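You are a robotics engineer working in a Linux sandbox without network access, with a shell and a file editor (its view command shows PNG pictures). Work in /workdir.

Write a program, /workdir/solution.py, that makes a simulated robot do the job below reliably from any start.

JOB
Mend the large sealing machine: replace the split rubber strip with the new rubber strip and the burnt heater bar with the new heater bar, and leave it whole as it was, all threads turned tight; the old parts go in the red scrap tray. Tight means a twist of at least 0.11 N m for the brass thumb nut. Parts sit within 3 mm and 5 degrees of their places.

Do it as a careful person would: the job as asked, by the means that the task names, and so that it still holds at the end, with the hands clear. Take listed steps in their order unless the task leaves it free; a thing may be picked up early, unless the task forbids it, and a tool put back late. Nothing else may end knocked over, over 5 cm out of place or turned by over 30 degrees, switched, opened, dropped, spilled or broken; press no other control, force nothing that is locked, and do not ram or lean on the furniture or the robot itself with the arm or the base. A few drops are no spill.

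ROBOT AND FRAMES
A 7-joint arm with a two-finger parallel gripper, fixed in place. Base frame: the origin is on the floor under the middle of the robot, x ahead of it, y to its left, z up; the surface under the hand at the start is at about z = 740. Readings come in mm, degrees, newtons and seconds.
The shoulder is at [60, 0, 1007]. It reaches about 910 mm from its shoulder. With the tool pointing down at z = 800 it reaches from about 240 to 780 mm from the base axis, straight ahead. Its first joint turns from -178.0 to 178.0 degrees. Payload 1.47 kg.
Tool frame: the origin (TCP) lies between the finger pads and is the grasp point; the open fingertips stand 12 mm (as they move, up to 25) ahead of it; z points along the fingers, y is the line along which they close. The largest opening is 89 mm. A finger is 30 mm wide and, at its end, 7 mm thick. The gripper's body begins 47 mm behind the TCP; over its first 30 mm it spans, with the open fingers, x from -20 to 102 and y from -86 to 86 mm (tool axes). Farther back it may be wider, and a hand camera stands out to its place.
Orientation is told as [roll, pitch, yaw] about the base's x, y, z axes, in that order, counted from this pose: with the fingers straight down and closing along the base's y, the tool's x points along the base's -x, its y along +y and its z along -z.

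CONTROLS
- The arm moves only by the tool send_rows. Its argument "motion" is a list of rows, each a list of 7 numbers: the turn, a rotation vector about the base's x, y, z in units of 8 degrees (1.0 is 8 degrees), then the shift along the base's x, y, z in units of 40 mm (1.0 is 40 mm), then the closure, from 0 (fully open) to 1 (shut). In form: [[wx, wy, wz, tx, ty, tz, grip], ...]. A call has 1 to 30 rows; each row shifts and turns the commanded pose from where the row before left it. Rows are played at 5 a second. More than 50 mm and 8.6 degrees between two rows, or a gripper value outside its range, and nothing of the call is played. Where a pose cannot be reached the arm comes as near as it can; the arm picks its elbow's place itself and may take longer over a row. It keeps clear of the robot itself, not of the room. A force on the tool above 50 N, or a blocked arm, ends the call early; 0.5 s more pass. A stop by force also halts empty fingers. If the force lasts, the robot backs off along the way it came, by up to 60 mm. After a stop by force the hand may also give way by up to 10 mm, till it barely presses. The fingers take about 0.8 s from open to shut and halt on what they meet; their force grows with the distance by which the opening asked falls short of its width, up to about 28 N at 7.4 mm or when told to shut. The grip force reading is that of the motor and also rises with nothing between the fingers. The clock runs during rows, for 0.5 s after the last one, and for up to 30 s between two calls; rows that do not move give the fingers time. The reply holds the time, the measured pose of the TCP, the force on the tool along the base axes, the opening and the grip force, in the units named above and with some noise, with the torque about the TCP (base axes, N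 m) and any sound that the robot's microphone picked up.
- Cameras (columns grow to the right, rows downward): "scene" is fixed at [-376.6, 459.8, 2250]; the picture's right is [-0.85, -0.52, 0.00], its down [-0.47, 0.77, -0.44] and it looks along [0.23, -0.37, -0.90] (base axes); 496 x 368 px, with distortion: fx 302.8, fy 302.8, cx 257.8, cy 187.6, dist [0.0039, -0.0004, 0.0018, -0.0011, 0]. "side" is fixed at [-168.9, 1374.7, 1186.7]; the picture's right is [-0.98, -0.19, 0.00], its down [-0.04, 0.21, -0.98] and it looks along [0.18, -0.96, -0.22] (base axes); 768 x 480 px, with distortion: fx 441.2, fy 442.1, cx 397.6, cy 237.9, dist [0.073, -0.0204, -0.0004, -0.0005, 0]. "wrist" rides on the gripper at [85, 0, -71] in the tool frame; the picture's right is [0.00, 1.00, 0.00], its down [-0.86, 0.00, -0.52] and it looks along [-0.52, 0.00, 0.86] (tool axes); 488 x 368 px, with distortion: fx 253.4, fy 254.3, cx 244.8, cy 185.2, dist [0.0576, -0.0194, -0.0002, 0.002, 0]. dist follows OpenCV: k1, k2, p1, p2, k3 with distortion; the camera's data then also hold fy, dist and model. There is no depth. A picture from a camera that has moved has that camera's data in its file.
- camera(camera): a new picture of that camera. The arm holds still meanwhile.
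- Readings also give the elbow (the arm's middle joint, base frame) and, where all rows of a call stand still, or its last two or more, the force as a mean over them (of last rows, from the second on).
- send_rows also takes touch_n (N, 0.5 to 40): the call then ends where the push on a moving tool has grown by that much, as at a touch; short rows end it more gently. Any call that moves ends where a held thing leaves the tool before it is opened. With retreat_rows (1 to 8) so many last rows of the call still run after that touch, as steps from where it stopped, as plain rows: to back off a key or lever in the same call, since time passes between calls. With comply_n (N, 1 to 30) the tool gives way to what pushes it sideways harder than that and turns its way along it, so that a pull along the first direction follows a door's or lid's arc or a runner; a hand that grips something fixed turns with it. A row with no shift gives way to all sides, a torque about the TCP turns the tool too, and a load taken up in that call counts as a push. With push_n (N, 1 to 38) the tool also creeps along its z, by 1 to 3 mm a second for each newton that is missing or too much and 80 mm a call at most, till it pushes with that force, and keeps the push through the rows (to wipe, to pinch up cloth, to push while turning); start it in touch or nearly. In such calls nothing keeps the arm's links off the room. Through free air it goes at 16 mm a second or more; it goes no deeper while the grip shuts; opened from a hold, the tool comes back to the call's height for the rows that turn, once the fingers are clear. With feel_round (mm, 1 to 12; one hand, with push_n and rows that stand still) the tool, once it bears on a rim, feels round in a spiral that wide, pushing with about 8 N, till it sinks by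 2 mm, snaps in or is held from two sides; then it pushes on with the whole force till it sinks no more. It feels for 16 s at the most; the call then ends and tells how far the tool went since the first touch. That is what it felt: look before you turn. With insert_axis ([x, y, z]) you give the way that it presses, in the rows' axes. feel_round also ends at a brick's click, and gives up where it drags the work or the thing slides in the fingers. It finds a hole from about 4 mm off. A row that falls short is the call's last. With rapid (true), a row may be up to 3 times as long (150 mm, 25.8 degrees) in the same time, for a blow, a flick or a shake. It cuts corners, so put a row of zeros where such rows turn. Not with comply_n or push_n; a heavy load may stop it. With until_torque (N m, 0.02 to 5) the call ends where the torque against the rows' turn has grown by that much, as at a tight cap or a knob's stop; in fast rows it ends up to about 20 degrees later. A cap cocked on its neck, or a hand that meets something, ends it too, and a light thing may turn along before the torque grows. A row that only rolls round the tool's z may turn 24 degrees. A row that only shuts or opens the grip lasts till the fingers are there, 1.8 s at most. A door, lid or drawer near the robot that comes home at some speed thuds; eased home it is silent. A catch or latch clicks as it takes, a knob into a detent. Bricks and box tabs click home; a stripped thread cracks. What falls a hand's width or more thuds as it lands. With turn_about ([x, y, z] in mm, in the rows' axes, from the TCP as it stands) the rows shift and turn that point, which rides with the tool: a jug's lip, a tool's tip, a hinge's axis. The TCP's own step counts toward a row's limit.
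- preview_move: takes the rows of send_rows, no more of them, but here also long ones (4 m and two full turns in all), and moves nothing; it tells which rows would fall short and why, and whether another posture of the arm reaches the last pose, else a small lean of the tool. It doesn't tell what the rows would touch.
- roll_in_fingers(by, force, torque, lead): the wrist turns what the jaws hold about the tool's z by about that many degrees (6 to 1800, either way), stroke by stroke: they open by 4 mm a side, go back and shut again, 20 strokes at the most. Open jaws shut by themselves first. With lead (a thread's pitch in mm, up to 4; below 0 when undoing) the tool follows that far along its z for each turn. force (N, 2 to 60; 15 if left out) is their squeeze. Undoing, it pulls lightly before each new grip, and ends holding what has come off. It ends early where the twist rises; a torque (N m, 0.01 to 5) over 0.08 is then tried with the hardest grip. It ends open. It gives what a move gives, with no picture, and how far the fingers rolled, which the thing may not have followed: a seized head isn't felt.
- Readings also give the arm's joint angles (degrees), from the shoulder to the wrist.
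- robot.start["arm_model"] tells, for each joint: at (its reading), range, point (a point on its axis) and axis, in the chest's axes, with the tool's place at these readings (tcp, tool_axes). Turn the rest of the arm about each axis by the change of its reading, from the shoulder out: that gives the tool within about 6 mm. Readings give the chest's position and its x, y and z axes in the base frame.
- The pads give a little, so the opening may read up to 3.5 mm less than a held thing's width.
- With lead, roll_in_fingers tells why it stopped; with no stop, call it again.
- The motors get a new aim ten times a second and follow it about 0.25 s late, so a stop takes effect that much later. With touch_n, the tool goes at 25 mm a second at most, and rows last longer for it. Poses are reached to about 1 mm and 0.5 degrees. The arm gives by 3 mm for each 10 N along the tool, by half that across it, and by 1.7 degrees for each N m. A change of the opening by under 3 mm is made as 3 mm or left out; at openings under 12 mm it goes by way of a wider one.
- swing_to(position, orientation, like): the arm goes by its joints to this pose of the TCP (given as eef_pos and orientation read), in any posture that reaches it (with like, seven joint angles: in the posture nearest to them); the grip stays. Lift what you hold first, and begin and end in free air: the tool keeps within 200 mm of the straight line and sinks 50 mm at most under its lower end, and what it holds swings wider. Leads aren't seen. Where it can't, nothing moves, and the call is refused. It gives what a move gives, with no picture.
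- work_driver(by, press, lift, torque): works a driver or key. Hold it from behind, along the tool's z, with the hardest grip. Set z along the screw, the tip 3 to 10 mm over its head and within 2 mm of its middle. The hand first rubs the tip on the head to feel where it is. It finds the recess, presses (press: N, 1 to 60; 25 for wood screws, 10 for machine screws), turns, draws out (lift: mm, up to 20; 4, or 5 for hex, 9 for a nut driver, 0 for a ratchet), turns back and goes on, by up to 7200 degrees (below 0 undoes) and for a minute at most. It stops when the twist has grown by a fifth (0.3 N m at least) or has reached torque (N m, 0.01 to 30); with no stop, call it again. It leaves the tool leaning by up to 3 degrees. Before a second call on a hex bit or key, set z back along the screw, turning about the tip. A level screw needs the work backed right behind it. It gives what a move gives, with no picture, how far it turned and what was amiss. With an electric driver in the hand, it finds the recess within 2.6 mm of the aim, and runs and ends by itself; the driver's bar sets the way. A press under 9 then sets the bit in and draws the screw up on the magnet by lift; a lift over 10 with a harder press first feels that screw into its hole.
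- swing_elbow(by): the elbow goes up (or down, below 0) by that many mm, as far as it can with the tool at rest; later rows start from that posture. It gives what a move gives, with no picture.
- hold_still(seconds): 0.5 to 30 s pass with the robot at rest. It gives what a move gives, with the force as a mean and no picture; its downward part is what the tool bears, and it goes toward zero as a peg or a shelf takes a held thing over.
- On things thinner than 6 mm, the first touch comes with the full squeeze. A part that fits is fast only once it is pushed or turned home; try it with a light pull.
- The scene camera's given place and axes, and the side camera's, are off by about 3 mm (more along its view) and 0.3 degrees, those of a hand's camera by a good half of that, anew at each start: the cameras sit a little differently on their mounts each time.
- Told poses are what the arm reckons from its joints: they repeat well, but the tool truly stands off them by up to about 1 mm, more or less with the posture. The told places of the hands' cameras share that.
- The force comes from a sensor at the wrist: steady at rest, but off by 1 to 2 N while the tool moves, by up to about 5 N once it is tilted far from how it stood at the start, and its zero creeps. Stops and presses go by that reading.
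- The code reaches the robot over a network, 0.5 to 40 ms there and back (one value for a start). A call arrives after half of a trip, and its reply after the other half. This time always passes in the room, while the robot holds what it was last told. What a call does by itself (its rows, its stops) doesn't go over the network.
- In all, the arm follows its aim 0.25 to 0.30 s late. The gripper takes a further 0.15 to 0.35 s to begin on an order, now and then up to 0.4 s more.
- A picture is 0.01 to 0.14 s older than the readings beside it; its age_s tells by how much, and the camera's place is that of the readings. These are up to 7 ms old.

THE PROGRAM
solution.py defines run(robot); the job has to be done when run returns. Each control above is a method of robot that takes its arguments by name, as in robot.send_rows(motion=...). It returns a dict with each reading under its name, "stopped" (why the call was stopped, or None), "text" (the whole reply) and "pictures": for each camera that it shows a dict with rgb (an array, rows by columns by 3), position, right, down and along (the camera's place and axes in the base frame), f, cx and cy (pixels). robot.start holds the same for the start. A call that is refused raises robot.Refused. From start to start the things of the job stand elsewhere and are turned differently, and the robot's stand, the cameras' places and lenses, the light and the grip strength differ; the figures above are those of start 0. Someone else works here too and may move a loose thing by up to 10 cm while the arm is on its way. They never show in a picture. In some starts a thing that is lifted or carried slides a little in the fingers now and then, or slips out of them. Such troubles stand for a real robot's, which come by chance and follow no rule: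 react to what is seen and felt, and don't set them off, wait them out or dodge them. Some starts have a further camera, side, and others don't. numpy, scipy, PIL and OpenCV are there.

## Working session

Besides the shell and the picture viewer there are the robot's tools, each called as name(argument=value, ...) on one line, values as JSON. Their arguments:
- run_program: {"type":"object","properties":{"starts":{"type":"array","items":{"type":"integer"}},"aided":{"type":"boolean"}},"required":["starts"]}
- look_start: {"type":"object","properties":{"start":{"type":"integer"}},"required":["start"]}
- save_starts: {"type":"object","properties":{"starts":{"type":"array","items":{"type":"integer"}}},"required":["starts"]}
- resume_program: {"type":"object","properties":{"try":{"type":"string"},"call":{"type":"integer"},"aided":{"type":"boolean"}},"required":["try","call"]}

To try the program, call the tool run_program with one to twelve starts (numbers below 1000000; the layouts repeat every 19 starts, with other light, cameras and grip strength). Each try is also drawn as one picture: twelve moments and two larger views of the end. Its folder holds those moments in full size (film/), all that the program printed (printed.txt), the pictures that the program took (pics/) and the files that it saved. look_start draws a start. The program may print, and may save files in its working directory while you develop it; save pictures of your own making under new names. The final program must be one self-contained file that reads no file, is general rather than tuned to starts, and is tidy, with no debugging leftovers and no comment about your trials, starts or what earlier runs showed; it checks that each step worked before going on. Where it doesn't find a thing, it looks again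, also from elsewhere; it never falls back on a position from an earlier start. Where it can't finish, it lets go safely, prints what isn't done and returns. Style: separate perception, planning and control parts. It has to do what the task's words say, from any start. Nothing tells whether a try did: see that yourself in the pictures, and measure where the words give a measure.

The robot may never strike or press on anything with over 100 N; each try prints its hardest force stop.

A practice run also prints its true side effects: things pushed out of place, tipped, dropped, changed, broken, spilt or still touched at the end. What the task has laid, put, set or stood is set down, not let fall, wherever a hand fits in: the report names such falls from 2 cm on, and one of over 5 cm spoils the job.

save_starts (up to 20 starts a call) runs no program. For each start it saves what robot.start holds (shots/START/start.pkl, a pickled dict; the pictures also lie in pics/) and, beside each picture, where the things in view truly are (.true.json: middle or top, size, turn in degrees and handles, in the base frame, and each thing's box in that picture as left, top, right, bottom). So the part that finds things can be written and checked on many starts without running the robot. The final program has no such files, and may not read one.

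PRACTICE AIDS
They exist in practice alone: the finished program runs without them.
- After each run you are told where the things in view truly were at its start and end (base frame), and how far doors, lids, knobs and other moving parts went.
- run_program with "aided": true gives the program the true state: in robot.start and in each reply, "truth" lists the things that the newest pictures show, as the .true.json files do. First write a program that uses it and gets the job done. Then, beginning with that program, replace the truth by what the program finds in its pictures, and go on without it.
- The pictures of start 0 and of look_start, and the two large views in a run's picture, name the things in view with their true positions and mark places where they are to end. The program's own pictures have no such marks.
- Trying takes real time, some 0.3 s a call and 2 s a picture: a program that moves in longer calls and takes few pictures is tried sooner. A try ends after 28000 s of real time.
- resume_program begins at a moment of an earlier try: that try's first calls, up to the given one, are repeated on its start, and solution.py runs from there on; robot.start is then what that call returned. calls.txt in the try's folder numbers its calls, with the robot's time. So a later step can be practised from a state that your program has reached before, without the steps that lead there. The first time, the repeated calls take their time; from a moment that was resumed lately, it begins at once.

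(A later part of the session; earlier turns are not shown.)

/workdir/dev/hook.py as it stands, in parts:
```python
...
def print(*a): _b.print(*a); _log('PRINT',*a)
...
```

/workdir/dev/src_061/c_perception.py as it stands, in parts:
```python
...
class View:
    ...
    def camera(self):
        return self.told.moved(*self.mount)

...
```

run_program(starts=[190,196,199], aided=true)

```text
start 190: the program ran to its end; ended at 908 s after 513 calls; force stops 0; side effects: none; picture: runs/062_start190/film.png
truly, at the start (base frame, mm): large vacuum sealer middle [469.0, 267.0, 758.0], turned -89.0 degrees; new heater bar middle [657.0, 240.0, 746.0], turned -92.0 degrees; brass thumb nut middle [440.0, 388.0, 773.0], turned -89.0 degrees; brass thumb nut middle [443.0, 144.0, 773.0], turned -89.0 degrees; foam ring middle [483.0, 267.0, 768.0], turned -89.0 degrees; foam ring middle [559.0, 268.0, 768.0], turned -89.0 degrees; new rubber strip middle [721.0, 182.0, 747.0], turned -84.0 degrees; split rubber strip middle [601.0, 268.0, 767.0], turned -89.0 degrees; burnt heater bar middle [441.0, 266.0, 767.0], turned -89.0 degrees; scrap top [605.0, -4.0, 744.0], turned -88.0 degrees; large sealer lid middle [573.0, 268.0, 752.0], turned to 180.0 degrees (shut 0.0, open 180.0); red scrap tray middle [605.0, -4.0, 751.0], turned -88.0 degrees; white card box lid flap middle [513.0, 519.0, 741.0], turned to 0.0 degrees (shut 90.0, open 0.0)
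truly, at the end (base frame, mm): large vacuum sealer middle [469.0, 267.0, 758.0], turned -89.0 degrees; new heater bar middle [441.0, 267.0, 767.0], turned -89.0 degrees; brass thumb nut middle [439.0, 389.0, 773.0], turned -83.0 degrees; brass thumb nut middle [442.0, 145.0, 773.0], turned 28.0 degrees; foam ring middle [483.0, 267.0, 768.0], turned -89.0 degrees; foam ring middle [559.0, 268.0, 768.0], turned -89.0 degrees; new rubber strip middle [601.0, 268.0, 767.0], turned -89.0 degrees; split rubber strip middle [605.0, 21.0, 751.0], turned -177.0 degrees; burnt heater bar middle [606.0, -6.0, 750.0], turned -178.0 degrees; scrap top [605.0, -4.0, 744.0], turned -88.0 degrees; red scrap tray middle [605.0, -4.0, 751.0], turned -88.0 degrees; large sealer lid middle [572.0, 268.0, 752.0], turned to 180.0 degrees (shut 0.0, open 180.0)
truly, parts that move: large sealer lid turns from 0 (shut) to 180 (open) degrees: 180 at the start, 180 to 180 on the way, 180 at the end; white card box lid flap turns from 90 (shut) to 0 (open) degrees: 0 at the start, 0 to 0 on the way, 0 at the end; white card box right lid wing turns from 90 (shut) to 0 (open) degrees: 0 at the start, 0 to 0 on the way, 0 at the end; white card box lid turns from 90 (shut) to 0 (open) degrees: 0 at the start, 0 to 0 on the way, 0 at the end; white card box left lid wing turns from 90 (shut) to 0 (open) degrees: 0 at the start, 0 to 0 on the way, 0 at the end; white card box right back ear turns from 90 (shut) to 0 (open) degrees: 0 at the start, 0 to 0 on the way, 0 at the end
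A nut is tight, at 0.18 N m.
A nut is tight, at 0.17 N m.

start 196: the program ran to its end; ended at 894 s after 503 calls; force stops 0; side effects: none; picture: runs/062_start196/film.png
truly, at the start (base frame, mm): large vacuum sealer middle [423.0, 254.0, 758.0], turned -98.0 degrees; new heater bar middle [606.0, 170.0, 746.0], turned -89.0 degrees; brass thumb nut middle [412.0, 379.0, 773.0], turned -98.0 degrees; brass thumb nut middle [378.0, 137.0, 773.0], turned -98.0 degrees; foam ring middle [437.0, 252.0, 768.0], turned -98.0 degrees; foam ring middle [512.0, 241.0, 768.0], turned -98.0 degrees; new rubber strip middle [666.0, 177.0, 747.0], turned -94.0 degrees; split rubber strip middle [554.0, 235.0, 767.0], turned -98.0 degrees; burnt heater bar middle [395.0, 258.0, 767.0], turned -98.0 degrees; scrap top [514.0, -85.0, 744.0], turned -100.0 degrees; white card box lid flap middle [463.0, 469.0, 741.0], turned to 0.0 degrees (shut 90.0, open 0.0); large sealer lid middle [525.0, 239.0, 752.0], turned to 180.0 degrees (shut 0.0, open 180.0); white card box right lid wing middle [372.0, 548.0, 741.0], turned to 0.0 degrees (shut 90.0, open 0.0)
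truly, at the end (base frame, mm): large vacuum sealer middle [422.0, 254.0, 758.0], turned -98.0 degrees; new heater bar middle [394.0, 258.0, 767.0], turned -98.0 degrees; brass thumb nut middle [411.0, 378.0, 773.0], turned 93.0 degrees; brass thumb nut middle [377.0, 137.0, 773.0], turned 17.0 degrees; foam ring middle [436.0, 252.0, 768.0], turned -98.0 degrees; foam ring middle [511.0, 241.0, 768.0], turned -98.0 degrees; new rubber strip middle [552.0, 235.0, 767.0], turned -98.0 degrees; split rubber strip middle [520.0, -58.0, 751.0], turned 169.0 degrees; burnt heater bar middle [515.0, -86.0, 750.0], turned 169.0 degrees; scrap top [514.0, -84.0, 744.0], turned -100.0 degrees; red scrap tray middle [514.0, -84.0, 751.0], turned -100.0 degrees; large sealer lid middle [524.0, 239.0, 752.0], turned to 180.0 degrees (shut 0.0, open 180.0)
truly, parts that move: white card box lid flap turns from 90 (shut) to 0 (open) degrees: 0 at the start, 0 to 0 on the way, 0 at the end; large sealer lid turns from 0 (shut) to 180 (open) degrees: 180 at the start, 180 to 180 on the way, 180 at the end; white card box right lid wing turns from 90 (shut) to 0 (open) degrees: 0 at the start, 0 to 0 on the way, 0 at the end; white card box right back ear turns from 90 (shut) to 0 (open) degrees: 0 at the start, 0 to 0 on the way, 0 at the end; white card box lid turns from 90 (shut) to 0 (open) degrees: 0 at the start, 0 to 0 on the way, 0 at the end; white card box left lid wing turns from 90 (shut) to 0 (open) degrees: 0 at the start, 0 to 0 on the way, 0 at the end; white card box back wall turns from 90 (shut) to 0 (open) degrees: -0 at the start, -0 to -0 on the way, -0 at the end
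A nut is tight, at 0.17 N m.
A nut is tight, at 0.17 N m.

start 199: the program ran to its end; ended at 1075 s after 628 calls; force stops 0; side effects: none; picture: runs/062_start199/film.png
truly, at the start (base frame, mm): large vacuum sealer middle [532.0, 161.0, 758.0], turned -93.0 degrees; new heater bar middle [714.0, 176.0, 746.0], turned -90.0 degrees; brass thumb nut middle [510.0, 284.0, 773.0], turned -93.0 degrees; brass thumb nut middle [498.0, 40.0, 773.0], turned -93.0 degrees; foam ring middle [545.0, 160.0, 768.0], turned -93.0 degrees; foam ring middle [621.0, 156.0, 768.0], turned -93.0 degrees; new rubber strip middle [766.0, 184.0, 747.0], turned -96.0 degrees; split rubber strip middle [663.0, 154.0, 767.0], turned -93.0 degrees; burnt heater bar middle [504.0, 162.0, 767.0], turned -93.0 degrees; scrap top [586.0, -140.0, 744.0], turned -79.0 degrees; white card box right lid wing middle [472.0, 498.0, 741.0], turned to 0.0 degrees (shut 90.0, open 0.0); white card box lid flap middle [563.0, 419.0, 741.0], turned to 0.0 degrees (shut 90.0, open 0.0); white card box right back ear middle [463.0, 587.0, 741.0], turned to 0.0 degrees (shut 90.0, open 0.0); white card box lid middle [563.0, 500.0, 741.0], turned to 0.0 degrees (shut 90.0, open 0.0)
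truly, at the end (base frame, mm): large vacuum sealer middle [530.0, 161.0, 758.0], turned -93.0 degrees; new heater bar middle [502.0, 162.0, 767.0], turned -93.0 degrees; brass thumb nut middle [508.0, 284.0, 773.0], turned -5.0 degrees; brass thumb nut middle [497.0, 40.0, 773.0], turned 158.0 degrees; foam ring middle [544.0, 160.0, 768.0], turned -93.0 degrees; foam ring middle [620.0, 156.0, 768.0], turned -93.0 degrees; new rubber strip middle [662.0, 154.0, 767.0], turned -93.0 degrees; split rubber strip middle [580.0, -115.0, 751.0], turned -169.0 degrees; burnt heater bar middle [588.0, -143.0, 750.0], turned -169.0 degrees; scrap top [587.0, -140.0, 744.0], turned -79.0 degrees; red scrap tray middle [587.0, -140.0, 751.0], turned -79.0 degrees; large sealer lid middle [634.0, 156.0, 752.0], turned to 180.0 degrees (shut 0.0, open 180.0)
truly, parts that move: white card box right lid wing turns from 90 (shut) to 0 (open) degrees: 0 at the start, 0 to 0 on the way, 0 at the end; white card box lid flap turns from 90 (shut) to 0 (open) degrees: 0 at the start, 0 to 0 on the way, 0 at the end; white card box right back ear turns from 90 (shut) to 0 (open) degrees: 0 at the start, 0 to 0 on the way, 0 at the end; white card box lid turns from 90 (shut) to 0 (open) degrees: 0 at the start, 0 to 0 on the way, 0 at the end; large sealer lid turns from 0 (shut) to 180 (open) degrees: 180 at the start, 180 to 180 on the way, 180 at the end; white card box left lid wing turns from 90 (shut) to 0 (open) degrees: 0 at the start, 0 to 0 on the way, 0 at the end
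Trouble: the new strip did not go into its place.
A nut is tight, at 0.16 N m.
A nut is tight, at 0.15 N m.
```

```bash
cd /workdir; cp dev/solution_061.py solution.py; grep -n "PRINT\|STEP" runs/062_start19*/log.txt | cut -c1-120
```

```text
runs/062_start190/log.txt:1:STEP 0 at call 0
runs/062_start190/log.txt:61:STEP 1 at call 38
runs/062_start190/log.txt:98:STEP 2 at call 61
runs/062_start190/log.txt:190:STEP 3 at call 103
runs/062_start190/log.txt:216:STEP 4 at call 123
runs/062_start190/log.txt:231:STEP 5 at call 132
runs/062_start190/log.txt:314:STEP 6 at call 205
runs/062_start190/log.txt:381:STEP 7 at call 262
runs/062_start190/log.txt:413:STEP 8 at call 280
runs/062_start190/log.txt:497:STEP 9 at call 314
runs/062_start190/log.txt:511:STEP 10 at call 322
runs/062_start190/log.txt:560:STEP 11 at call 354
runs/062_start190/log.txt:622:PRINT A nut is tight, at 0.18 N m.
runs/062_start190/log.txt:623:STEP 12 at call 412
runs/062_start190/log.txt:668:STEP 13 at call 440
runs/062_start190/log.txt:733:PRINT A nut is tight, at 0.17 N m.
runs/062_start190/log.txt:734:STEP 14 at call 501
runs/062_start190/log.txt:745:STEP 15 at call 506
runs/062_start196/log.txt:1:STEP 0 at call 0
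runs/062_start196/log.txt:61:STEP 1 at call 38
runs/062_start196/log.txt:98:STEP 2 at call 61
runs/062_start196/log.txt:189:STEP 3 at call 102
runs/062_start196/log.txt:214:STEP 4 at call 121
runs/062_start196/log.txt:229:STEP 5 at call 130
runs/062_start196/log.txt:295:STEP 6 at call 186
runs/062_start196/log.txt:368:STEP 7 at call 249
runs/062_start196/log.txt:400:STEP 8 at call 267
runs/062_start196/log.txt:507:STEP 9 at call 311
runs/062_start196/log.txt:521:STEP 10 at call 319
runs/062_start196/log.txt:565:STEP 11 at call 346
runs/062_start196/log.txt:628:PRINT A nut is tight, at 0.17 N m.
runs/062_start196/log.txt:629:STEP 12 at call 405
runs/062_start196/log.txt:673:STEP 13 at call 432
runs/062_start196/log.txt:736:PRINT A nut is tight, at 0.17 N m.
runs/062_start196/log.txt:737:STEP 14 at call 491
runs/062_start196/log.txt:748:STEP 15 at call 496
runs/062_start199/log.txt:1:STEP 0 at call 0
runs/062_start199/log.txt:61:STEP 1 at call 38
runs/062_start199/log.txt:97:STEP 2 at call 60
runs/062_start199/log.txt:288:PRINT Trouble: the new strip did not go into its place.
runs/062_start199/log.txt:389:STEP 3 at call 228
runs/062_start199/log.txt:414:STEP 4 at call 247
runs/062_start199/log.txt:429:STEP 5 at call 256
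runs/062_start199/log.txt:514:STEP 6 at call 331
runs/062_start199/log.txt:579:STEP 7 at call 386
runs/062_start199/log.txt:611:STEP 8 at call 404
runs/062_start199/log.txt:694:STEP 9 at call 437
runs/062_start199/log.txt:708:STEP 10 at call 445
runs/062_start199/log.txt:753:STEP 11 at call 473
runs/062_start199/log.txt:813:PRINT A nut is tight, at 0.16 N m.
runs/062_start199/log.txt:814:STEP 12 at call 529
runs/062_start199/log.txt:860:STEP 13 at call 558
runs/062_start199/log.txt:922:PRINT A nut is tight, at 0.15 N m.
runs/062_start199/log.txt:923:STEP 14 at call 616
runs/062_start199/log.txt:934:STEP 15 at call 621
```

```bash
cd /workdir; sed -n 97,389p runs/062_start199/log.txt | sed 's/  */ /g' | grep -v " 2r d\[0.0 0.0 0.0\]" | grep -v "^ fit\|^ view" | awk '!/^ \. / || /touch/' | sed 's/ q3.*q7 [-0-9]*//; s/ T [-0-9. ]* w/ w/' | cut -c1-165
```

```text
STEP 2 at call 60
> fit_strip
 > fetch new strip
 > follow
 < follow 0.2 new strip 765.3 184.4 740.0 y84.1 p-0.0 foot 0 TRUE 766 184 747 y-96 t0 740 754
 > follow
 < follow 0.2 new strip 765.2 184.4 740.0 y84.1 p-0.0 foot 0 TRUE 766 184 747 y-96 t0 740 754
 > pick new strip
 > follow
 < follow inf new strip 765.2 184.4 740.0 y84.1 p-0.0 foot 0 TRUE 811 100 747 y-95 t0 740 754
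 > find new strip
 > spot 740.0 200
 < spot True new strip 810.3 100.1 740.0 y85.6 p-0.0 foot 0 TRUE 811 100 747 y-95 t0 740 754
 > follow
 < follow 0.2 new strip 810.1 99.9 740.0 y85.6 p-0.0 foot 0 TRUE 811 100 747 y-95 t0 740 754
 > follow
 < follow 0.3 new strip 810.1 99.9 740.0 y85.6 p-0.0 foot 0 TRUE 811 100 747 y-95 t0 740 754
 . #85 10r d[0.0 0.0 -25.4] touch t152 p 806.0 100.3 782.1 o 9.9 -0.1 -94.5 F -0.4 -0.5 0.0 w 18.7 
 . #86 9r d[0.0 0.0 -11.0] touch t154 p 806.3 100.7 770.8 o 9.9 -0.1 -94.5 F -0.3 -0.5 0.2 w 18.7 
 > feel_into 4.0 1.3 2.0
 > sight
 > machine_here
 < machine_here local 0.14 0.18 -0.00 -0.04
 > touch_beside 4.0 2.0
 . #93 11r d[0.0 0.0 -22.6] touch t164 p 667.4 154.4 799.4 o -0.3 -0.2 -92.5 F -0.1 -0.3 -0.1 w 11.3 TRUE 667 155 775 y-92 t11 767 783
 . #94 14r d[0.0 0.0 -8.7] touch t167 p 667.5 154.4 795.9 o -0.3 -0.2 -92.5 F 0.1 -0.1 0.6 w 11.3 stopped in row 10: the force on the tool chan TRUE 668 155 772 y-92
 . #102 11r d[0.0 0.0 -6.7] touch t178 p 663.0 153.8 795.3 o -0.2 0.1 -92.5 F -0.1 -0.2 1.6 w 11.3 stopped in row 9: the force on the tool chang TRUE 663 154 771 y-9
 . #111 10r d[0.0 0.0 -6.3] touch t190 p 662.3 154.3 796.8 o -0.1 -0.2 -93.0 F 0.0 -0.3 0.0 w 11.3 stopped in row 6: the force on the tool chang TRUE 662 155 772 y-9
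 . #121 10r d[0.0 0.0 -5.7] touch t204 p 662.3 154.6 796.6 o -0.2 0.0 -93.2 F -0.5 -0.3 0.9 w 11.3 stopped in row 8: the force on the tool chang TRUE 662 155 772 y-9
 . #125 11r d[0.0 0.0 -6.4] touch t210 p 663.6 154.2 795.2 o 0.2 0.0 -92.7 F 0.0 -0.1 1.3 w 11.3 stopped in row 11: the force on the tool chan TRUE 664 155 771 y-93 
 . #134 11r d[0.0 0.0 -6.6] touch t222 p 663.3 153.2 796.5 o 0.1 0.0 -92.7 F -0.4 -0.5 1.4 w 11.3 stopped in row 8: the force on the tool chang TRUE 664 154 772 y-93
 . #142 11r d[0.0 0.0 -6.4] touch t233 p 662.5 154.9 795.9 o 0.1 -0.1 -92.7 F -0.2 -0.3 1.5 w 11.3 stopped in row 9: the force on the tool chang TRUE 663 156 772 y-9
 > sight
 > machine_here
 < machine_here local -0.21 0.29 0.00 -0.02
 > touch_beside 4.0 2.0
 . #147 11r d[0.0 0.0 -22.7] touch t241 p 667.8 154.2 799.0 o -0.3 -0.2 -93.2 F -0.3 -0.3 -0.1 w 11.3 TRUE 668 155 775 y-93 t4 767 782
 . #148 13r d[0.0 0.0 -8.3] touch t243 p 667.9 154.3 795.6 o -0.2 -0.1 -93.2 F 0.2 0.1 0.1 w 11.3 stopped in row 8: the force on the tool chang TRUE 668 155 771 y-93
 . #152 9r d[0.0 0.0 -5.2] touch t248 p 664.9 154.5 795.9 o 0.3 -0.1 -92.7 F 0.2 -0.2 1.6 w 11.3 stopped in row 7: the force on the tool chang TRUE 665 155 772 y-93 
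 . #157 11r d[0.0 0.0 -7.0] touch t255 p 661.6 154.0 796.0 o -0.1 0.1 -92.7 F 0.0 -0.3 1.4 w 11.3 stopped in row 8: the force on the tool chang TRUE 662 155 772 y-93
 . #162 11r d[0.0 0.0 -6.4] touch t262 p 664.3 155.7 796.0 o 0.1 0.0 -92.7 F 0.0 -0.1 1.6 w 11.3 stopped in row 8: the force on the tool chang TRUE 664 156 772 y-93 
 . #167 11r d[0.0 0.0 -6.5] touch t269 p 663.8 153.4 795.7 o 0.1 0.0 -92.7 F -0.2 -0.2 1.5 w 11.3 stopped in row 9: the force on the tool chang TRUE 664 154 771 y-93
 . #177 10r d[0.0 0.0 -6.3] touch t283 p 661.9 155.2 795.3 o 0.1 -0.1 -92.7 F -0.2 -0.1 0.3 w 11.3 stopped in row 8: the force on the tool chang TRUE 662 156 771 y-9
 . #183 11r d[0.0 0.0 -6.6] touch t291 p 664.5 154.6 795.7 o -0.3 0.0 -92.9 F -0.5 -0.5 0.8 w 10.9 stopped in row 8: the force on the tool chang TRUE 665 155 771 y-9
PRINT Trouble: the new strip did not go into its place.
> fit_strip
 > fetch new strip
 > lay_on_tray 3.0
 > follow
 < follow 3.3 scrap tray 586.1 -138.9 740.0 y11.3 p-0.0 foot 0 TRUE 586 -140 751 y-79 t0 740 762
 > set_down 3.0
 . #188 19r d[0.0 0.0 -26.1] touch t302 p 659.8 -150.1 793.5 o 0.1 -0.1 -78.5 F 0.0 -0.1 0.1 w 11.3 stopped in row 18: the force on the tool chan TRUE 660 -150 769 y
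 > follow
 < follow 1.0 new strip 658.8 -149.7 762.0 y101.5 p-0.0 foot 0 TRUE 660 -150 769 y-79 t0 762 776
 > follow
 < follow 0.1 new strip 658.9 -149.8 762.0 y101.4 p-0.0 foot 0 TRUE 660 -150 769 y-79 t0 762 776
 > pick new strip
 > follow
 < follow 0.2 new strip 658.8 -149.7 762.0 y101.4 p-0.0 foot 0 TRUE 660 -150 769 y-79 t0 762 776
 > follow
 < follow 0.9 new strip 658.9 -149.7 762.0 y101.4 p-0.0 foot 0 TRUE 660 -150 769 y-79 t0 762 776
 . #208 3r d[0.0 0.0 -3.5] touch t330 p 658.5 -149.7 804.1 o -0.2 -0.2 101.5 F 0.1 0.2 0.0 w 19.1 
 . #209 9r d[0.0 0.0 -10.6] touch t332 p 659.1 -150.2 792.9 o -0.1 -0.2 101.5 F 0.0 -0.2 -0.1 w 19.1 
 > feel_into 4.0 1.3 2.0
 > sight
 > machine_here
 < machine_here local 0.08 0.00 0.00 0.03
 > touch_beside 4.0 2.0
 . #216 11r d[0.0 0.0 -23.1] touch t344 p 657.7 154.0 799.7 o 0.3 0.3 87.4 F 0.1 0.3 -0.2 w 10.9 TRUE 658 154 776 y-93 t1 768 784
 . #217 14r d[0.0 0.0 -9.0] touch t346 p 658.1 153.8 795.4 o 0.3 0.3 87.4 F 0.3 -0.1 0.0 w 10.9 stopped in row 8: the force on the tool chang TRUE 658 154 772 y-93 t
 . #222 10r d[0.0 0.0 -5.8] touch t353 p 662.7 154.0 793.7 o 0.2 -0.2 87.2 F 1.1 0.3 -0.2 w 10.9 TRUE 663 154 770 y-93 t1 762 777
 . #223 7r d[0.0 0.0 -5.3] touch t354 p 662.9 154.1 792.4 o 0.0 -0.2 87.2 F 0.2 -0.1 1.5 w 10.9 stopped in row 4: the force on the tool chang TRUE 663 154 769 y-93 t
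STEP 3 at call 228
```

```bash
cd /workdir; diff dev/solution_055.py dev/solution_061.py | sed -n 60,330p | grep -v "^---" | cut -c1-150 | head -220; grep -c "did not go over" runs/0[456]*/printed.txt | grep -v ":0"
```

```text
<     lies toppled or off the machine. snags are solids that the fingers have met beside it.
>     lies toppled, by the bar or off the machine, and not loose if it has fallen back onto its stud. snags are
>     solids that the fingers have met beside the thing.
1245c1265
< PARKING_U, PARKING_V = 124.0, 42.0
> PARKING_U, PARKING_V, CLEAR_OF_BAR = 124.0, 42.0, 30.0
1246a1267
> AT_THREAD_START = Pose(UP * (NUT_RISE - 4.4), DOWNWARD)
1247a1269
> BEDDED = 1.3
1395c1417
<         pose = NutTracer(views, guess, decoys).find(self.rng)
>         pose = NutTracer(views, guess, self.machine.pose, decoys).find(self.rng)
1398c1420,1422
<         if pose.tilt > TOPPLED or not over_machine(self.machine.pose, pose.origin):
>         u, v, _ = self.machine.pose.local(pose.origin)
>         nut.loose = pose.tilt > TOPPLED or np.hypot(abs(u) - STUD_U, v) > 5
>         if nut.loose and (pose.tilt > TOPPLED or v < CLEAR_OF_BAR or not over_machine(self.machine.pose, pose.origin)):
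1485c1509
<             result = fit(MACHINE, views, guess, SHIMMED)
>             result = fit(MACHINE, views, Pose(guess.origin, turn(UP * (guess.yaw - old.yaw)) @ old.axes), RESTING)
1496c1520
<         self.deck_error = 0.0
>         self.height_errors = np.zeros(2)
1504a1529
>                 ("feel how high the nuts stand", self.gauge_nuts),
1683c1708,1709
<         top = seat.carried(bench.machine.pose).moved(u, 0, height + self.deck_error)
>         error = np.interp(u, (-STUD_U, STUD_U), self.height_errors)
>         top = seat.carried(bench.machine.pose).moved(u, 0, height + error)
1724c1750
<         self.deck_error = arm.z - grip.origin[2]
>         self.height_errors[:] = arm.z - grip.origin[2]
1814c1840
<             if len(errors) > 1 and max(map(abs, errors[-2:])) < 1.1:
>             if len(errors) > 1 and max(map(abs, errors[-2:])) < BEDDED:
1816c1842
<             if max(errors[-2:]) >= 1.1:
>             if max(errors[-2:]) >= BEDDED:
1821a1848,1858
>     def touch_nut(self, end):
>         return self.touch_top(RECESS, NUT_TOP - RECESS_FLOOR, end * STUD_U)
> 
>     def gauge_nuts(self):
>         """Feels the tight nuts' heights, by which the new bar and the nuts on it are judged later."""
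>         errors = np.array([self.touch_nut(-1), self.touch_nut(1)])
>         if abs(errors).max() > 2.7:
>             self.bench.refind_machine()
>             raise Trouble("the nuts were not felt where they had been seen")
>         self.height_errors += errors
> 
1842a1880,1882
>     def screw(self, angle, **stops):
>         return self.arm.spin(angle, rise=NUT_PITCH * angle / 360, **stops)
> 
1844,1858c1884,1886
<         arm, bench, nut = self.arm, self.bench, self.bench.nuts[end]
<         if not nut.loose:
<             arm.open(NUT_OPENING)
<             stud = self.look_at_stud(end)
<             first, last = screwing_yaws(stud, stud.origin, 1)
<             for _ in range(20):
<                 nut.expect(stud)
<                 self.grip_nut(nut, first)
<                 arm.spin(last - first, rise=NUT_PITCH * (last - first) / 360)
<                 if not arm.feel(5, 3.0):
<                     break
<             else:
<                 raise Trouble("the nut does not come off")
<             arm.take(nut, Pose(UP * (NUT_RISE - 4.4), DOWNWARD))
<         else:
>         """Parks a nut, from its stud or from wherever it has got to."""
>         nut = self.bench.nuts[end]
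>         if nut.loose:
1860c1888,1891
<             self.pick_nut(nut, yaw_of(arm.tool))
>         if nut.loose:
>             self.pick_nut(nut, yaw_of(self.arm.tool))
>         else:
>             self.unscrew_nut(end)
1862a1894,1914
>     def unscrew_nut(self, end):
>         """Turns the nut till it lifts off. One that jams, having fallen onto its stud, is first turned back."""
>         arm, nut = self.arm, self.bench.nuts[end]
>         arm.open(NUT_OPENING)
>         stud = self.look_at_stud(end)
>         first, last = screwing_yaws(stud, stud.origin, 1)
>         nut.loose = True
>         for _ in range(20):
>             nut.expect(stud)
>             self.grip_nut(nut, first)
>             self.screw(last - first)
>             jammed = self.free_twists[-1] - arm.twist > 0.06
>             if not arm.feel(5, 3.0):
>                 arm.take(nut, AT_THREAD_START)
>                 return
>             if jammed:
>                 self.grip_nut(nut, last)
>                 self.screw(first - last, until_torque=0.06)
>         arm.open(NUT_OPENING)
>         raise Trouble("the nut does not come off")
> 
1870a1923,1924
>             else:
>                 arm.open(max(arm.state["width"], NUT_OPENING))
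1922c1976
<         arm = self.arm
>         arm, nut = self.arm, self.arm.load
1924a1979,1980
>             arm.open(NUT_OPENING)
>             nut.lost = True
1948a2005,2015
>     def feel_onto_stud(self, stud, yaw):
>         arm, top = self.arm, stud.origin + UP * (STUD_TOP - DECK)
>         for offset in dither(0.5, 10):
>             goal = hand(top + offset - hand(STILL, yaw).place(arm.held.origin), yaw)
>             self.carry_nut(goal)
>             arm.settle(goal.raised(2), arm.held.origin[None], 0.3)
>             arm.lower(goal.origin[2] - 10, force=1.5, step=0.6)
>             if arm.z < goal.origin[2] - 4:
>                 return
>         raise Trouble("the nut did not go over its stud")
> 
1950c2017
<         """Feels the nut onto its stud and turns it until the thread holds it."""
>         """Puts the nut on its stud, unless it has fallen onto it, and turns it until the thread holds it."""
1956,1964c2023,2025
<         self.pick_nut(nut, first)
<         top = stud.origin + UP * (STUD_TOP - DECK)
<         for offset in dither(0.5, 10):
<             goal = hand(top + offset - hand(STILL, first).place(arm.held.origin), first)
<             self.carry_nut(goal)
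<             arm.settle(goal.raised(2), arm.held.origin[None], 0.3)
<             arm.lower(goal.origin[2] - 10, force=1.5, step=0.6)
<             if arm.z < goal.origin[2] - 4:
<                 break
>         if nut.loose:
>             self.pick_nut(nut, first)
>             self.feel_onto_stud(stud, first)
1966c2027,2029
<             raise Trouble("the nut did not go over its stud")
>             nut.expect(stud)
>             self.grip_nut(nut, first)
>             arm.take(nut, AT_THREAD_START)
1969c2032
<             arm.spin(last - first, rise=NUT_PITCH * (last - first) / 360)
>             self.screw(last - first)
1975c2038
<             arm.lower(goal.origin[2] - 10, force=1.5, step=0.6)
>             arm.lower(stud.origin[2] + 2 + arm.held.origin[2], force=1.5, step=0.6)
1987c2050
<                 if not twists and not arm.spin(angle, rise=NUT_PITCH * angle / 360, until_torque=0.06):
>                 if not twists and not self.screw(angle, until_torque=0.06):
1995c2058
<                     if abs(self.touch_top(RECESS, NUT_TOP - RECESS_FLOOR, end * STUD_U)) > 1.8:
>                     if abs(self.touch_nut(end)) > 1.8:
runs/043_start147/printed.txt:3
runs/055_start179/printed.txt:1
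runs/058_start118/printed.txt:1
runs/061_start190/printed.txt:1
runs/061_start196/printed.txt:1
```

```bash
cd /workdir; for r in 061_start196 061_start190; do echo $r; grep camera runs/$r/calls.txt | tail -22 | awk '{printf "%s@%s ",$1,$2}'; echo; done; cat runs/061_start196/pics/$(ls runs/061_start196/pics | grep json | tail -5 | head -1)
```

```text
061_start196
290@514.4 294@519.5 297@523.0 306@537.8 329@578.0 333@585.5 336@587.5 439@730.7 444@738.3 447@744.0 450@749.7 453@755.4 456@764.3 460@771.5 463@773.5 550@927.5 554@932.0 557@933.9 639@1076.9 641@1077.9 644@1079.8 646@1080.8 
061_start190
341@630.2 345@635.5 348@638.9 357@653.3 393@712.4 397@717.0 400@719.0 496@854.0 501@861.7 504@867.5 507@873.3 510@879.1 513@888.9 517@893.4 520@895.5 595@1038.4 599@1045.8 602@1047.8 677@1194.7 679@1195.8 682@1197.8 684@1199.0 
{"position": [467.2, 459.6, 901.1], "right": [0.9903, -0.1391, -0.003], "down": [-0.1173, -0.8467, 0.5189], "along": [-0.0748, -0.5135, -0.8548], "f": 253.4, "cx": 244.8, "cy": 185.2, "fy": 254.3, "dist": [0.0576, -0.0194, -0.0002, 0.002, 0], "model": "radial", "age_s": 0.021}
```

```bash
cd /workdir; sed -n 336,375p runs/061_start196/calls.txt | awk '{printf "%s@%s ",$1,$2}'; cat > solution.py <<'EOF'
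import numpy as np
def run(robot):
    s=robot.start
    print(s['eef_pos'],s['orientation'],s['joint angles'],s['width'],s['wrist_force'],s.get('elbow'))
    r=robot.camera(camera='wrist')
    for t in r.get('truth',[]):
        if 'nut' in t['name'] or 'new heater' in t['name']: print({k:v for k,v in t.items() if k in('name','centre','yaw','tilt','foot_top_z')})
    print(s['text'][:900])
EOF
```

```text
336@587.5 337@588.5 338@589.4 339@590.3 340@592.5 341@593.8 342@595.1 343@599.0 344@600.8 345@603.3 346@605.2 347@606.2 348@607.5 349@608.8 350@610.2 351@611.5 352@612.8 353@614.6 354@615.9 355@616.8 356@617.8 357@619.1 358@620.4 359@621.7 360@623.1 361@624.4 362@625.7 363@627.5 364@628.9 365@629.8 366@630.7 367@632.1 368@633.4 369@634.7 370@636.0 371@637.4 372@638.7 373@640.0 374@641.9 375@643.2 
```

resume_program(try="061_start196", call=353, aided=true)

```text
start 196: the program ran to its end; ended at 615 s after 1 calls; force stops 0; side effects: vs nut1 is still touched; picture: runs/063_start196/film.png
truly, at the start (base frame, mm): large vacuum sealer middle [423.0, 254.0, 758.0], turned -98.0 degrees; new heater bar middle [606.0, 170.0, 746.0], turned -89.0 degrees; brass thumb nut middle [412.0, 379.0, 773.0], turned -98.0 degrees; brass thumb nut middle [378.0, 137.0, 773.0], turned -98.0 degrees; foam ring middle [437.0, 252.0, 768.0], turned -98.0 degrees; foam ring middle [512.0, 241.0, 768.0], turned -98.0 degrees; new rubber strip middle [666.0, 177.0, 747.0], turned -94.0 degrees; split rubber strip middle [554.0, 235.0, 767.0], turned -98.0 degrees; burnt heater bar middle [395.0, 258.0, 767.0], turned -98.0 degrees; scrap top [514.0, -85.0, 744.0], turned -100.0 degrees; white card box lid flap middle [463.0, 469.0, 741.0], turned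 to 0.0 degrees (shut 90.0, open 0.0); large sealer lid middle [525.0, 239.0, 752.0], turned to 180.0 degrees (shut 0.0, open 180.0); white card box right lid wing middle [372.0, 548.0, 741.0], turned to 0.0 degrees (shut 90.0, open 0.0)
truly, at the end (base frame, mm): large vacuum sealer middle [423.0, 254.0, 758.0], turned -98.0 degrees; new heater bar middle [395.0, 258.0, 767.0], turned -98.0 degrees; brass thumb nut middle [454.0, 375.0, 773.0], turned 125.0 degrees; brass thumb nut middle [375.0, 137.0, 786.0], turned 84.0 degrees; foam ring middle [436.0, 252.0, 768.0], turned -98.0 degrees; foam ring middle [512.0, 241.0, 768.0], turned -98.0 degrees; new rubber strip middle [553.0, 235.0, 767.0], turned -98.0 degrees; split rubber strip middle [518.0, -57.0, 751.0], turned 170.0 degrees; burnt heater bar middle [513.0, -88.0, 750.0], turned 169.0 degrees; scrap top [514.0, -84.0, 744.0], turned -100.0 degrees; large sealer lid middle [525.0, 239.0, 752.0], turned to 180.0 degrees (shut 0.0, open 180.0); red scrap tray middle [514.0, -84.0, 751.0], turned -100.0 degrees; white card box lid flap middle [463.0, 469.0, 741.0], turned to 0.0 degrees (shut 90.0, open 0.0); white card box right lid wing middle [372.0, 548.0, 741.0], turned to 0.0 degrees (shut 90.0, open 0.0); white card box lid middle [463.0, 550.0, 741.0], turned to 0.0 degrees (shut 90.0, open 0.0); leaflet middle [832.0, 178.0, 873.0], turned -102.0 degrees
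truly, parts that move: white card box lid flap turns from 90 (shut) to 0 (open) degrees: 0 at the start, 0 to 0 on the way, 0 at the end; large sealer lid turns from 0 (shut) to 180 (open) degrees: 180 at the start, 180 to 180 on the way, 180 at the end; white card box right lid wing turns from 90 (shut) to 0 (open) degrees: 0 at the start, 0 to 0 on the way, 0 at the end; white card box right back ear turns from 90 (shut) to 0 (open) degrees: 0 at the start, 0 to 0 on the way, 0 at the end; white card box lid turns from 90 (shut) to 0 (open) degrees: 0 at the start, 0 to 0 on the way, 0 at the end; white card box left lid wing turns from 90 (shut) to 0 (open) degrees: 0 at the start, 0 to 0 on the way, 0 at the end; white card box back wall turns from 90 (shut) to 0 (open) degrees: -0 at the start, -0 to -0 on the way, -0 at the end
[378.0, 136.8, 811.9] [0.0, 0.1, -8.3] [13.1, -6.6, 10.5, 153.5, 2.4, 33.1, -150.2] 21.1 [-0.7, 0.0, 0.9] [75.0, 12.9, 1303.9]
{'name': 'new heater bar', 'centre': [395.0, 258.0, 767.0], 'yaw': -98.0, 'tilt': 0, 'foot_top_z': [761.0, 774.0]}
{'name': 'brass thumb nut', 'centre': [454.0, 375.0, 773.0], 'yaw': 125.0, 'tilt': 0, 'foot_top_z': [764.0, 783.0]}
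{'name': 'brass thumb nut', 'centre': [375.0, 137.0, 786.0], 'yaw': 84.0, 'tilt': 3, 'foot_top_z': [776.0, 796.0]}
clock: 614.6
eef_pos: [378.0, 136.8, 811.9]
orientation: [0.0, 0.1, -8.3]
wrist_force: [-0.7, 0.0, 0.9]
ft_torque: [-0.01, -0.09, -0.02]
width: 21.1
grip_force: 28.0
joint angles: [13.1, -6.6, 10.5, 153.5, 2.4, 33.1, -150.2]
elbow: [75.0, 12.9, 1303.9]
joints allow a turn about the tool's z of: [330.0, -20.0]
chest position: [-0.0, -0.0, 1007.0]
chest axes: [[1.0, 0.0, 0.0], [0.0, 1.0, 0.0], [0.0, 0.0, 1.0]]
stopped in row 6: the force on the tool changed by as much as was asked; the commanded pose now lies on the row's line, as far along as the tool got
```

```bash
cd /workdir; cp solution.py dev/probe.py; cp dev/solution_061.py solution.py; n=$(grep -n "STEP 10" runs/062_start196/log.txt | cut -d: -f1); sed -n "$n,$((n+44))p" runs/062_start196/log.txt | sed 's/  */ /g' | grep -v "^ fit\|^ view" | sed 's/ T [-0-9. ]* w/ w/' | cut -c1-175
```

```text
STEP 10 at call 319
> start_nut 1
 > look_at_stud 1
 . #320 26r d[-29.4 -205.2 31.0] t581 p 378.6 136.3 829.8 o -0.1 0.1 171.9 F -0.6 -0.1 0.8 w 0.0 q3 5 q7 30 
 . #321 2r d[0.0 0.0 0.0] t582 p 378.6 136.3 829.7 o -0.1 0.1 171.9 F -0.4 0.0 0.7 w 0.0 q3 5 q7 30 
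 > machine_here
 < machine_here local 0.00 -0.64 0.00 0.06
 > pick_nut thumb nut -8.042392352992806
 . #323 2r d[0.0 0.0 0.0] t583 p 378.6 136.3 829.7 o -0.1 0.1 171.9 F -0.6 -0.1 0.8 w 26.7 q3 5 q7 30 
 . #324 22r d[41.7 -7.1 0.6] t588 p 420.1 130.0 830.3 o 0.3 -0.1 -98.1 F -0.5 0.1 0.5 w 26.7 q3 1 q7 -62 
 . #325 2r d[0.0 0.0 0.0] t589 p 420.1 130.0 830.3 o 0.3 -0.1 -98.1 F -0.5 0.1 0.5 w 26.7 q3 1 q7 -62 
 > follow
 < follow 0.6 thumb nut 420.2 128.6 764.0 y-7.7 p-0.0 foot 0 TRUE 420 129 773 y52 t0 764 783
 . #327 2r d[0.2 -0.8 0.0] t590 p 420.3 128.8 830.1 o -0.2 -0.2 -98.1 F -0.5 0.1 0.5 w 26.7 q3 1 q7 -62 
 . #328 2r d[0.0 0.0 0.0] t591 p 420.3 128.9 830.1 o -0.2 -0.2 -98.1 F -0.5 0.1 0.6 w 26.7 q3 1 q7 -62 
 > follow
 < follow 0.4 thumb nut 420.4 128.7 764.0 y-7.5 p-0.0 foot 0 TRUE 420 129 773 y52 t0 764 783
 . #330 2r d[0.0 0.0 0.0] t592 p 420.3 128.9 830.1 o -0.2 -0.2 -98.1 F -0.6 0.1 0.4 w 26.7 q3 1 q7 -62 
 . #331 2r d[0.1 -0.2 -17.8] t593 p 419.9 128.1 812.9 o -0.2 0.4 -98.1 F -0.4 0.1 0.8 w 26.7 q3 1 q7 -63 
 . #332 2r d[0.0 0.0 -2.6] touch t594 p 420.8 128.0 809.9 o -0.2 0.4 -98.1 F -0.4 0.0 0.8 w 26.7 q3 1 q7 -63 
 . #333 8r d[0.0 0.0 -9.6] touch t596 p 420.1 128.1 799.8 o -0.2 0.4 -98.1 F -0.4 0.0 0.8 w 26.7 q3 1 q7 -63 
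 . #334 2r d[0.0 0.0 0.0] t597 p 420.2 128.2 799.9 o -0.2 0.4 -98.1 F -0.3 0.2 1.1 w 20.8 q3 1 q7 -63 
 . #335 2r d[0.0 0.0 0.0] t599 p 420.2 128.2 799.9 o -0.2 0.4 -98.1 F -0.5 0.1 0.7 w 26.7 q3 1 q7 -63 
 . #336 17r d[-0.0 0.6 0.4] t603 p 420.6 128.2 800.6 o 0.3 0.0 -8.3 F -0.6 -0.1 0.7 w 26.7 q3 3 q7 -153 
 . #337 2r d[0.0 0.0 0.0] t604 p 420.7 128.2 800.9 o 0.3 0.0 -8.3 F -0.3 0.2 1.2 w 20.8 q3 3 q7 -153 
 > feel_onto_stud -8.042392352992806
 > carry_nut
 . #338 10r d[0.0 0.0 16.1] touch t607 p 420.8 128.9 816.4 o 0.3 0.0 -8.3 F -0.3 0.0 0.3 w 20.8 q3 3 q7 -153 TRUE 419 129 789 y52 t0 780 799
 . #339 7r d[-42.1 7.8 0.6] t609 p 378.1 136.6 817.3 o -0.2 -0.1 -7.8 F -0.3 0.1 0.4 w 20.8 q3 5 q7 -149 TRUE 377 137 790 y53 t0 780 800
 . #340 2r d[0.6 0.1 -2.4] t610 p 379.5 136.5 814.6 o 0.3 0.0 -8.3 F -0.6 0.0 0.4 w 20.8 q3 5 q7 -150 TRUE 378 137 787 y52 t0 778 797
 . #341 4r d[-0.8 0.2 0.3] t611 p 378.6 136.6 815.2 o -0.2 -0.1 -7.8 F -0.4 -0.1 0.4 w 20.8 q3 5 q7 -149 TRUE 377 137 788 y53 t0 778 797
 . #342 22r d[0.0 0.0 -12.3] touch t615 p 378.6 137.1 805.2 o -0.2 0.0 -7.8 F -0.2 0.8 -1.3 w 20.8 q3 5 q7 -149 stopped in row 17: the force on the tool chan TRUE 377 137 778 
 . #343 2r d[0.0 0.0 -1.2] t616 p 378.6 137.1 805.2 o -0.2 0.0 -7.8 F -1.7 -0.6 3.5 w 20.8 q3 5 q7 -149 TRUE 377 137 778 y53 t0 768 787
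 . #344 14r d[0.0 0.0 -0.6] t619 p 378.1 137.4 804.4 o -0.1 -0.4 63.2 F 0.0 2.8 0.3 w 20.8 q3 23 q7 137 TRUE 377 137 777 y124 t0 768 787
 . #345 7r d[0.0 0.0 4.0] touch t620 p 378.1 137.4 804.4 o -0.1 -0.4 63.2 F -0.3 2.9 0.5 w 20.8 q3 23 q7 137 stopped in row 3: the force on the tool chang TRUE 377 137 777 y12
 . #346 2r d[0.0 0.0 0.0] t622 p 377.8 136.4 804.5 o -0.2 -0.1 63.5 F -0.1 -0.2 0.7 w 29.4 q3 23 q7 137 
STEP 11 at call 346
```

```bash
cd /workdir; cp dev/probe.py solution.py; sed -i '/text/d' solution.py
```

```text
(no output)
```

resume_program(try="061_start196", call=344, aided=true)

```text
start 196: the program ran to its end; ended at 601 s after 1 calls; force stops 0; side effects: vs nut1 is still touched; picture: runs/064_start196/film.png
truly, at the start (base frame, mm): large vacuum sealer middle [423.0, 254.0, 758.0], turned -98.0 degrees; new heater bar middle [606.0, 170.0, 746.0], turned -89.0 degrees; brass thumb nut middle [412.0, 379.0, 773.0], turned -98.0 degrees; brass thumb nut middle [378.0, 137.0, 773.0], turned -98.0 degrees; foam ring middle [437.0, 252.0, 768.0], turned -98.0 degrees; foam ring middle [512.0, 241.0, 768.0], turned -98.0 degrees; new rubber strip middle [666.0, 177.0, 747.0], turned -94.0 degrees; split rubber strip middle [554.0, 235.0, 767.0], turned -98.0 degrees; burnt heater bar middle [395.0, 258.0, 767.0], turned -98.0 degrees; scrap top [514.0, -85.0, 744.0], turned -100.0 degrees; white card box lid flap middle [463.0, 469.0, 741.0], turned to 0.0 degrees (shut 90.0, open 0.0); large sealer lid middle [525.0, 239.0, 752.0], turned to 180.0 degrees (shut 0.0, open 180.0); white card box right lid wing middle [372.0, 548.0, 741.0], turned to 0.0 degrees (shut 90.0, open 0.0)
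truly, at the end (base frame, mm): large vacuum sealer middle [423.0, 254.0, 758.0], turned -98.0 degrees; new heater bar middle [395.0, 258.0, 767.0], turned -98.0 degrees; brass thumb nut middle [454.0, 375.0, 773.0], turned 125.0 degrees; brass thumb nut middle [417.0, 129.0, 774.0], turned 84.0 degrees; foam ring middle [436.0, 252.0, 768.0], turned -98.0 degrees; foam ring middle [512.0, 241.0, 768.0], turned -98.0 degrees; new rubber strip middle [553.0, 235.0, 767.0], turned -98.0 degrees; split rubber strip middle [518.0, -57.0, 751.0], turned 170.0 degrees; burnt heater bar middle [513.0, -88.0, 750.0], turned 169.0 degrees; scrap top [514.0, -84.0, 744.0], turned -100.0 degrees; large sealer lid middle [525.0, 239.0, 752.0], turned to 180.0 degrees (shut 0.0, open 180.0); red scrap tray middle [514.0, -84.0, 751.0], turned -100.0 degrees; white card box lid flap middle [463.0, 469.0, 741.0], turned to 0.0 degrees (shut 90.0, open 0.0); leaflet middle [832.0, 178.0, 873.0], turned -102.0 degrees; white card box right lid wing middle [372.0, 548.0, 741.0], turned to 0.0 degrees (shut 90.0, open 0.0); white card box lid middle [463.0, 550.0, 741.0], turned to 0.0 degrees (shut 90.0, open 0.0)
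truly, parts that move: white card box lid flap turns from 90 (shut) to 0 (open) degrees: 0 at the start, 0 to 0 on the way, 0 at the end; large sealer lid turns from 0 (shut) to 180 (open) degrees: 180 at the start, 180 to 180 on the way, 180 at the end; white card box right lid wing turns from 90 (shut) to 0 (open) degrees: 0 at the start, 0 to 0 on the way, 0 at the end; white card box right back ear turns from 90 (shut) to 0 (open) degrees: 0 at the start, 0 to 0 on the way, 0 at the end; white card box lid turns from 90 (shut) to 0 (open) degrees: 0 at the start, 0 to 0 on the way, 0 at the end; white card box left lid wing turns from 90 (shut) to 0 (open) degrees: 0 at the start, 0 to 0 on the way, 0 at the end; white card box back wall turns from 90 (shut) to 0 (open) degrees: -0 at the start, -0 to -0 on the way, -0 at the end
[420.2, 128.4, 800.2] [0.0, 0.1, -8.3] [10.8, 1.8, 8.7, 146.7, -0.4, 31.7, -151.8] 21.1 [-0.4, -0.4, 0.8] [118.0, 19.2, 1297.9]
{'name': 'new heater bar', 'centre': [395.0, 258.0, 767.0], 'yaw': -98.0, 'tilt': 0, 'foot_top_z': [761.0, 774.0]}
{'name': 'brass thumb nut', 'centre': [454.0, 375.0, 773.0], 'yaw': 125.0, 'tilt': 0, 'foot_top_z': [764.0, 783.0]}
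{'name': 'brass thumb nut', 'centre': [417.0, 129.0, 774.0], 'yaw': 84.0, 'tilt': 3, 'foot_top_z': [764.0, 784.0]}
```

resume_program(try="061_start196", call=342, aided=true)

```text
start 196: the program ran to its end; ended at 595 s after 1 calls; force stops 0; side effects: vs nut1 is still touched; picture: runs/065_start196/film.png
truly, at the start (base frame, mm): large vacuum sealer middle [423.0, 254.0, 758.0], turned -98.0 degrees; new heater bar middle [606.0, 170.0, 746.0], turned -89.0 degrees; brass thumb nut middle [412.0, 379.0, 773.0], turned -98.0 degrees; brass thumb nut middle [378.0, 137.0, 773.0], turned -98.0 degrees; foam ring middle [437.0, 252.0, 768.0], turned -98.0 degrees; foam ring middle [512.0, 241.0, 768.0], turned -98.0 degrees; new rubber strip middle [666.0, 177.0, 747.0], turned -94.0 degrees; split rubber strip middle [554.0, 235.0, 767.0], turned -98.0 degrees; burnt heater bar middle [395.0, 258.0, 767.0], turned -98.0 degrees; scrap top [514.0, -85.0, 744.0], turned -100.0 degrees; white card box lid flap middle [463.0, 469.0, 741.0], turned to 0.0 degrees (shut 90.0, open 0.0); large sealer lid middle [525.0, 239.0, 752.0], turned to 180.0 degrees (shut 0.0, open 180.0); white card box right lid wing middle [372.0, 548.0, 741.0], turned to 0.0 degrees (shut 90.0, open 0.0)
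truly, at the end (base frame, mm): large vacuum sealer middle [423.0, 254.0, 758.0], turned -98.0 degrees; new heater bar middle [395.0, 258.0, 767.0], turned -98.0 degrees; brass thumb nut middle [454.0, 375.0, 773.0], turned 125.0 degrees; brass thumb nut middle [416.0, 129.0, 774.0], turned 53.0 degrees; foam ring middle [436.0, 252.0, 768.0], turned -98.0 degrees; foam ring middle [512.0, 241.0, 768.0], turned -98.0 degrees; new rubber strip middle [553.0, 235.0, 767.0], turned -98.0 degrees; split rubber strip middle [518.0, -57.0, 751.0], turned 170.0 degrees; burnt heater bar middle [513.0, -88.0, 750.0], turned 169.0 degrees; scrap top [514.0, -84.0, 744.0], turned -100.0 degrees; large sealer lid middle [525.0, 239.0, 752.0], turned to 180.0 degrees (shut 0.0, open 180.0); red scrap tray middle [514.0, -84.0, 751.0], turned -100.0 degrees; white card box lid flap middle [463.0, 469.0, 741.0], turned to 0.0 degrees (shut 90.0, open 0.0); leaflet middle [832.0, 178.0, 873.0], turned -102.0 degrees; white card box right lid wing middle [372.0, 548.0, 741.0], turned to 0.0 degrees (shut 90.0, open 0.0); white card box lid middle [463.0, 550.0, 741.0], turned to 0.0 degrees (shut 90.0, open 0.0)
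truly, parts that move: white card box lid flap turns from 90 (shut) to 0 (open) degrees: 0 at the start, 0 to 0 on the way, 0 at the end; large sealer lid turns from 0 (shut) to 180 (open) degrees: 180 at the start, 180 to 180 on the way, 180 at the end; white card box right lid wing turns from 90 (shut) to 0 (open) degrees: 0 at the start, 0 to 0 on the way, 0 at the end; white card box right back ear turns from 90 (shut) to 0 (open) degrees: 0 at the start, 0 to 0 on the way, 0 at the end; white card box lid turns from 90 (shut) to 0 (open) degrees: 0 at the start, 0 to 0 on the way, 0 at the end; white card box left lid wing turns from 90 (shut) to 0 (open) degrees: 0 at the start, 0 to 0 on the way, 0 at the end; white card box back wall turns from 90 (shut) to 0 (open) degrees: -0 at the start, -0 to -0 on the way, -0 at the end
[419.9, 128.2, 800.3] [0.0, 0.1, -98.0] [12.2, 1.6, 7.4, 146.9, -0.2, 31.5, -62.3] 27.3 [-0.5, 0.0, 0.6] [118.0, 19.2, 1297.9]
{'name': 'new heater bar', 'centre': [395.0, 258.0, 767.0], 'yaw': -98.0, 'tilt': 0, 'foot_top_z': [761.0, 774.0]}
{'name': 'brass thumb nut', 'centre': [454.0, 375.0, 773.0], 'yaw': 125.0, 'tilt': 0, 'foot_top_z': [764.0, 783.0]}
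{'name': 'brass thumb nut', 'centre': [416.0, 129.0, 774.0], 'yaw': 53.0, 'tilt': 2, 'foot_top_z': [764.0, 784.0]}
```

```bash
cd /workdir; cp dev/solution_061.py solution.py; md5sum solution.py
```

```text
a9f1f12579b47966fca883501cc4643c  solution.py
```

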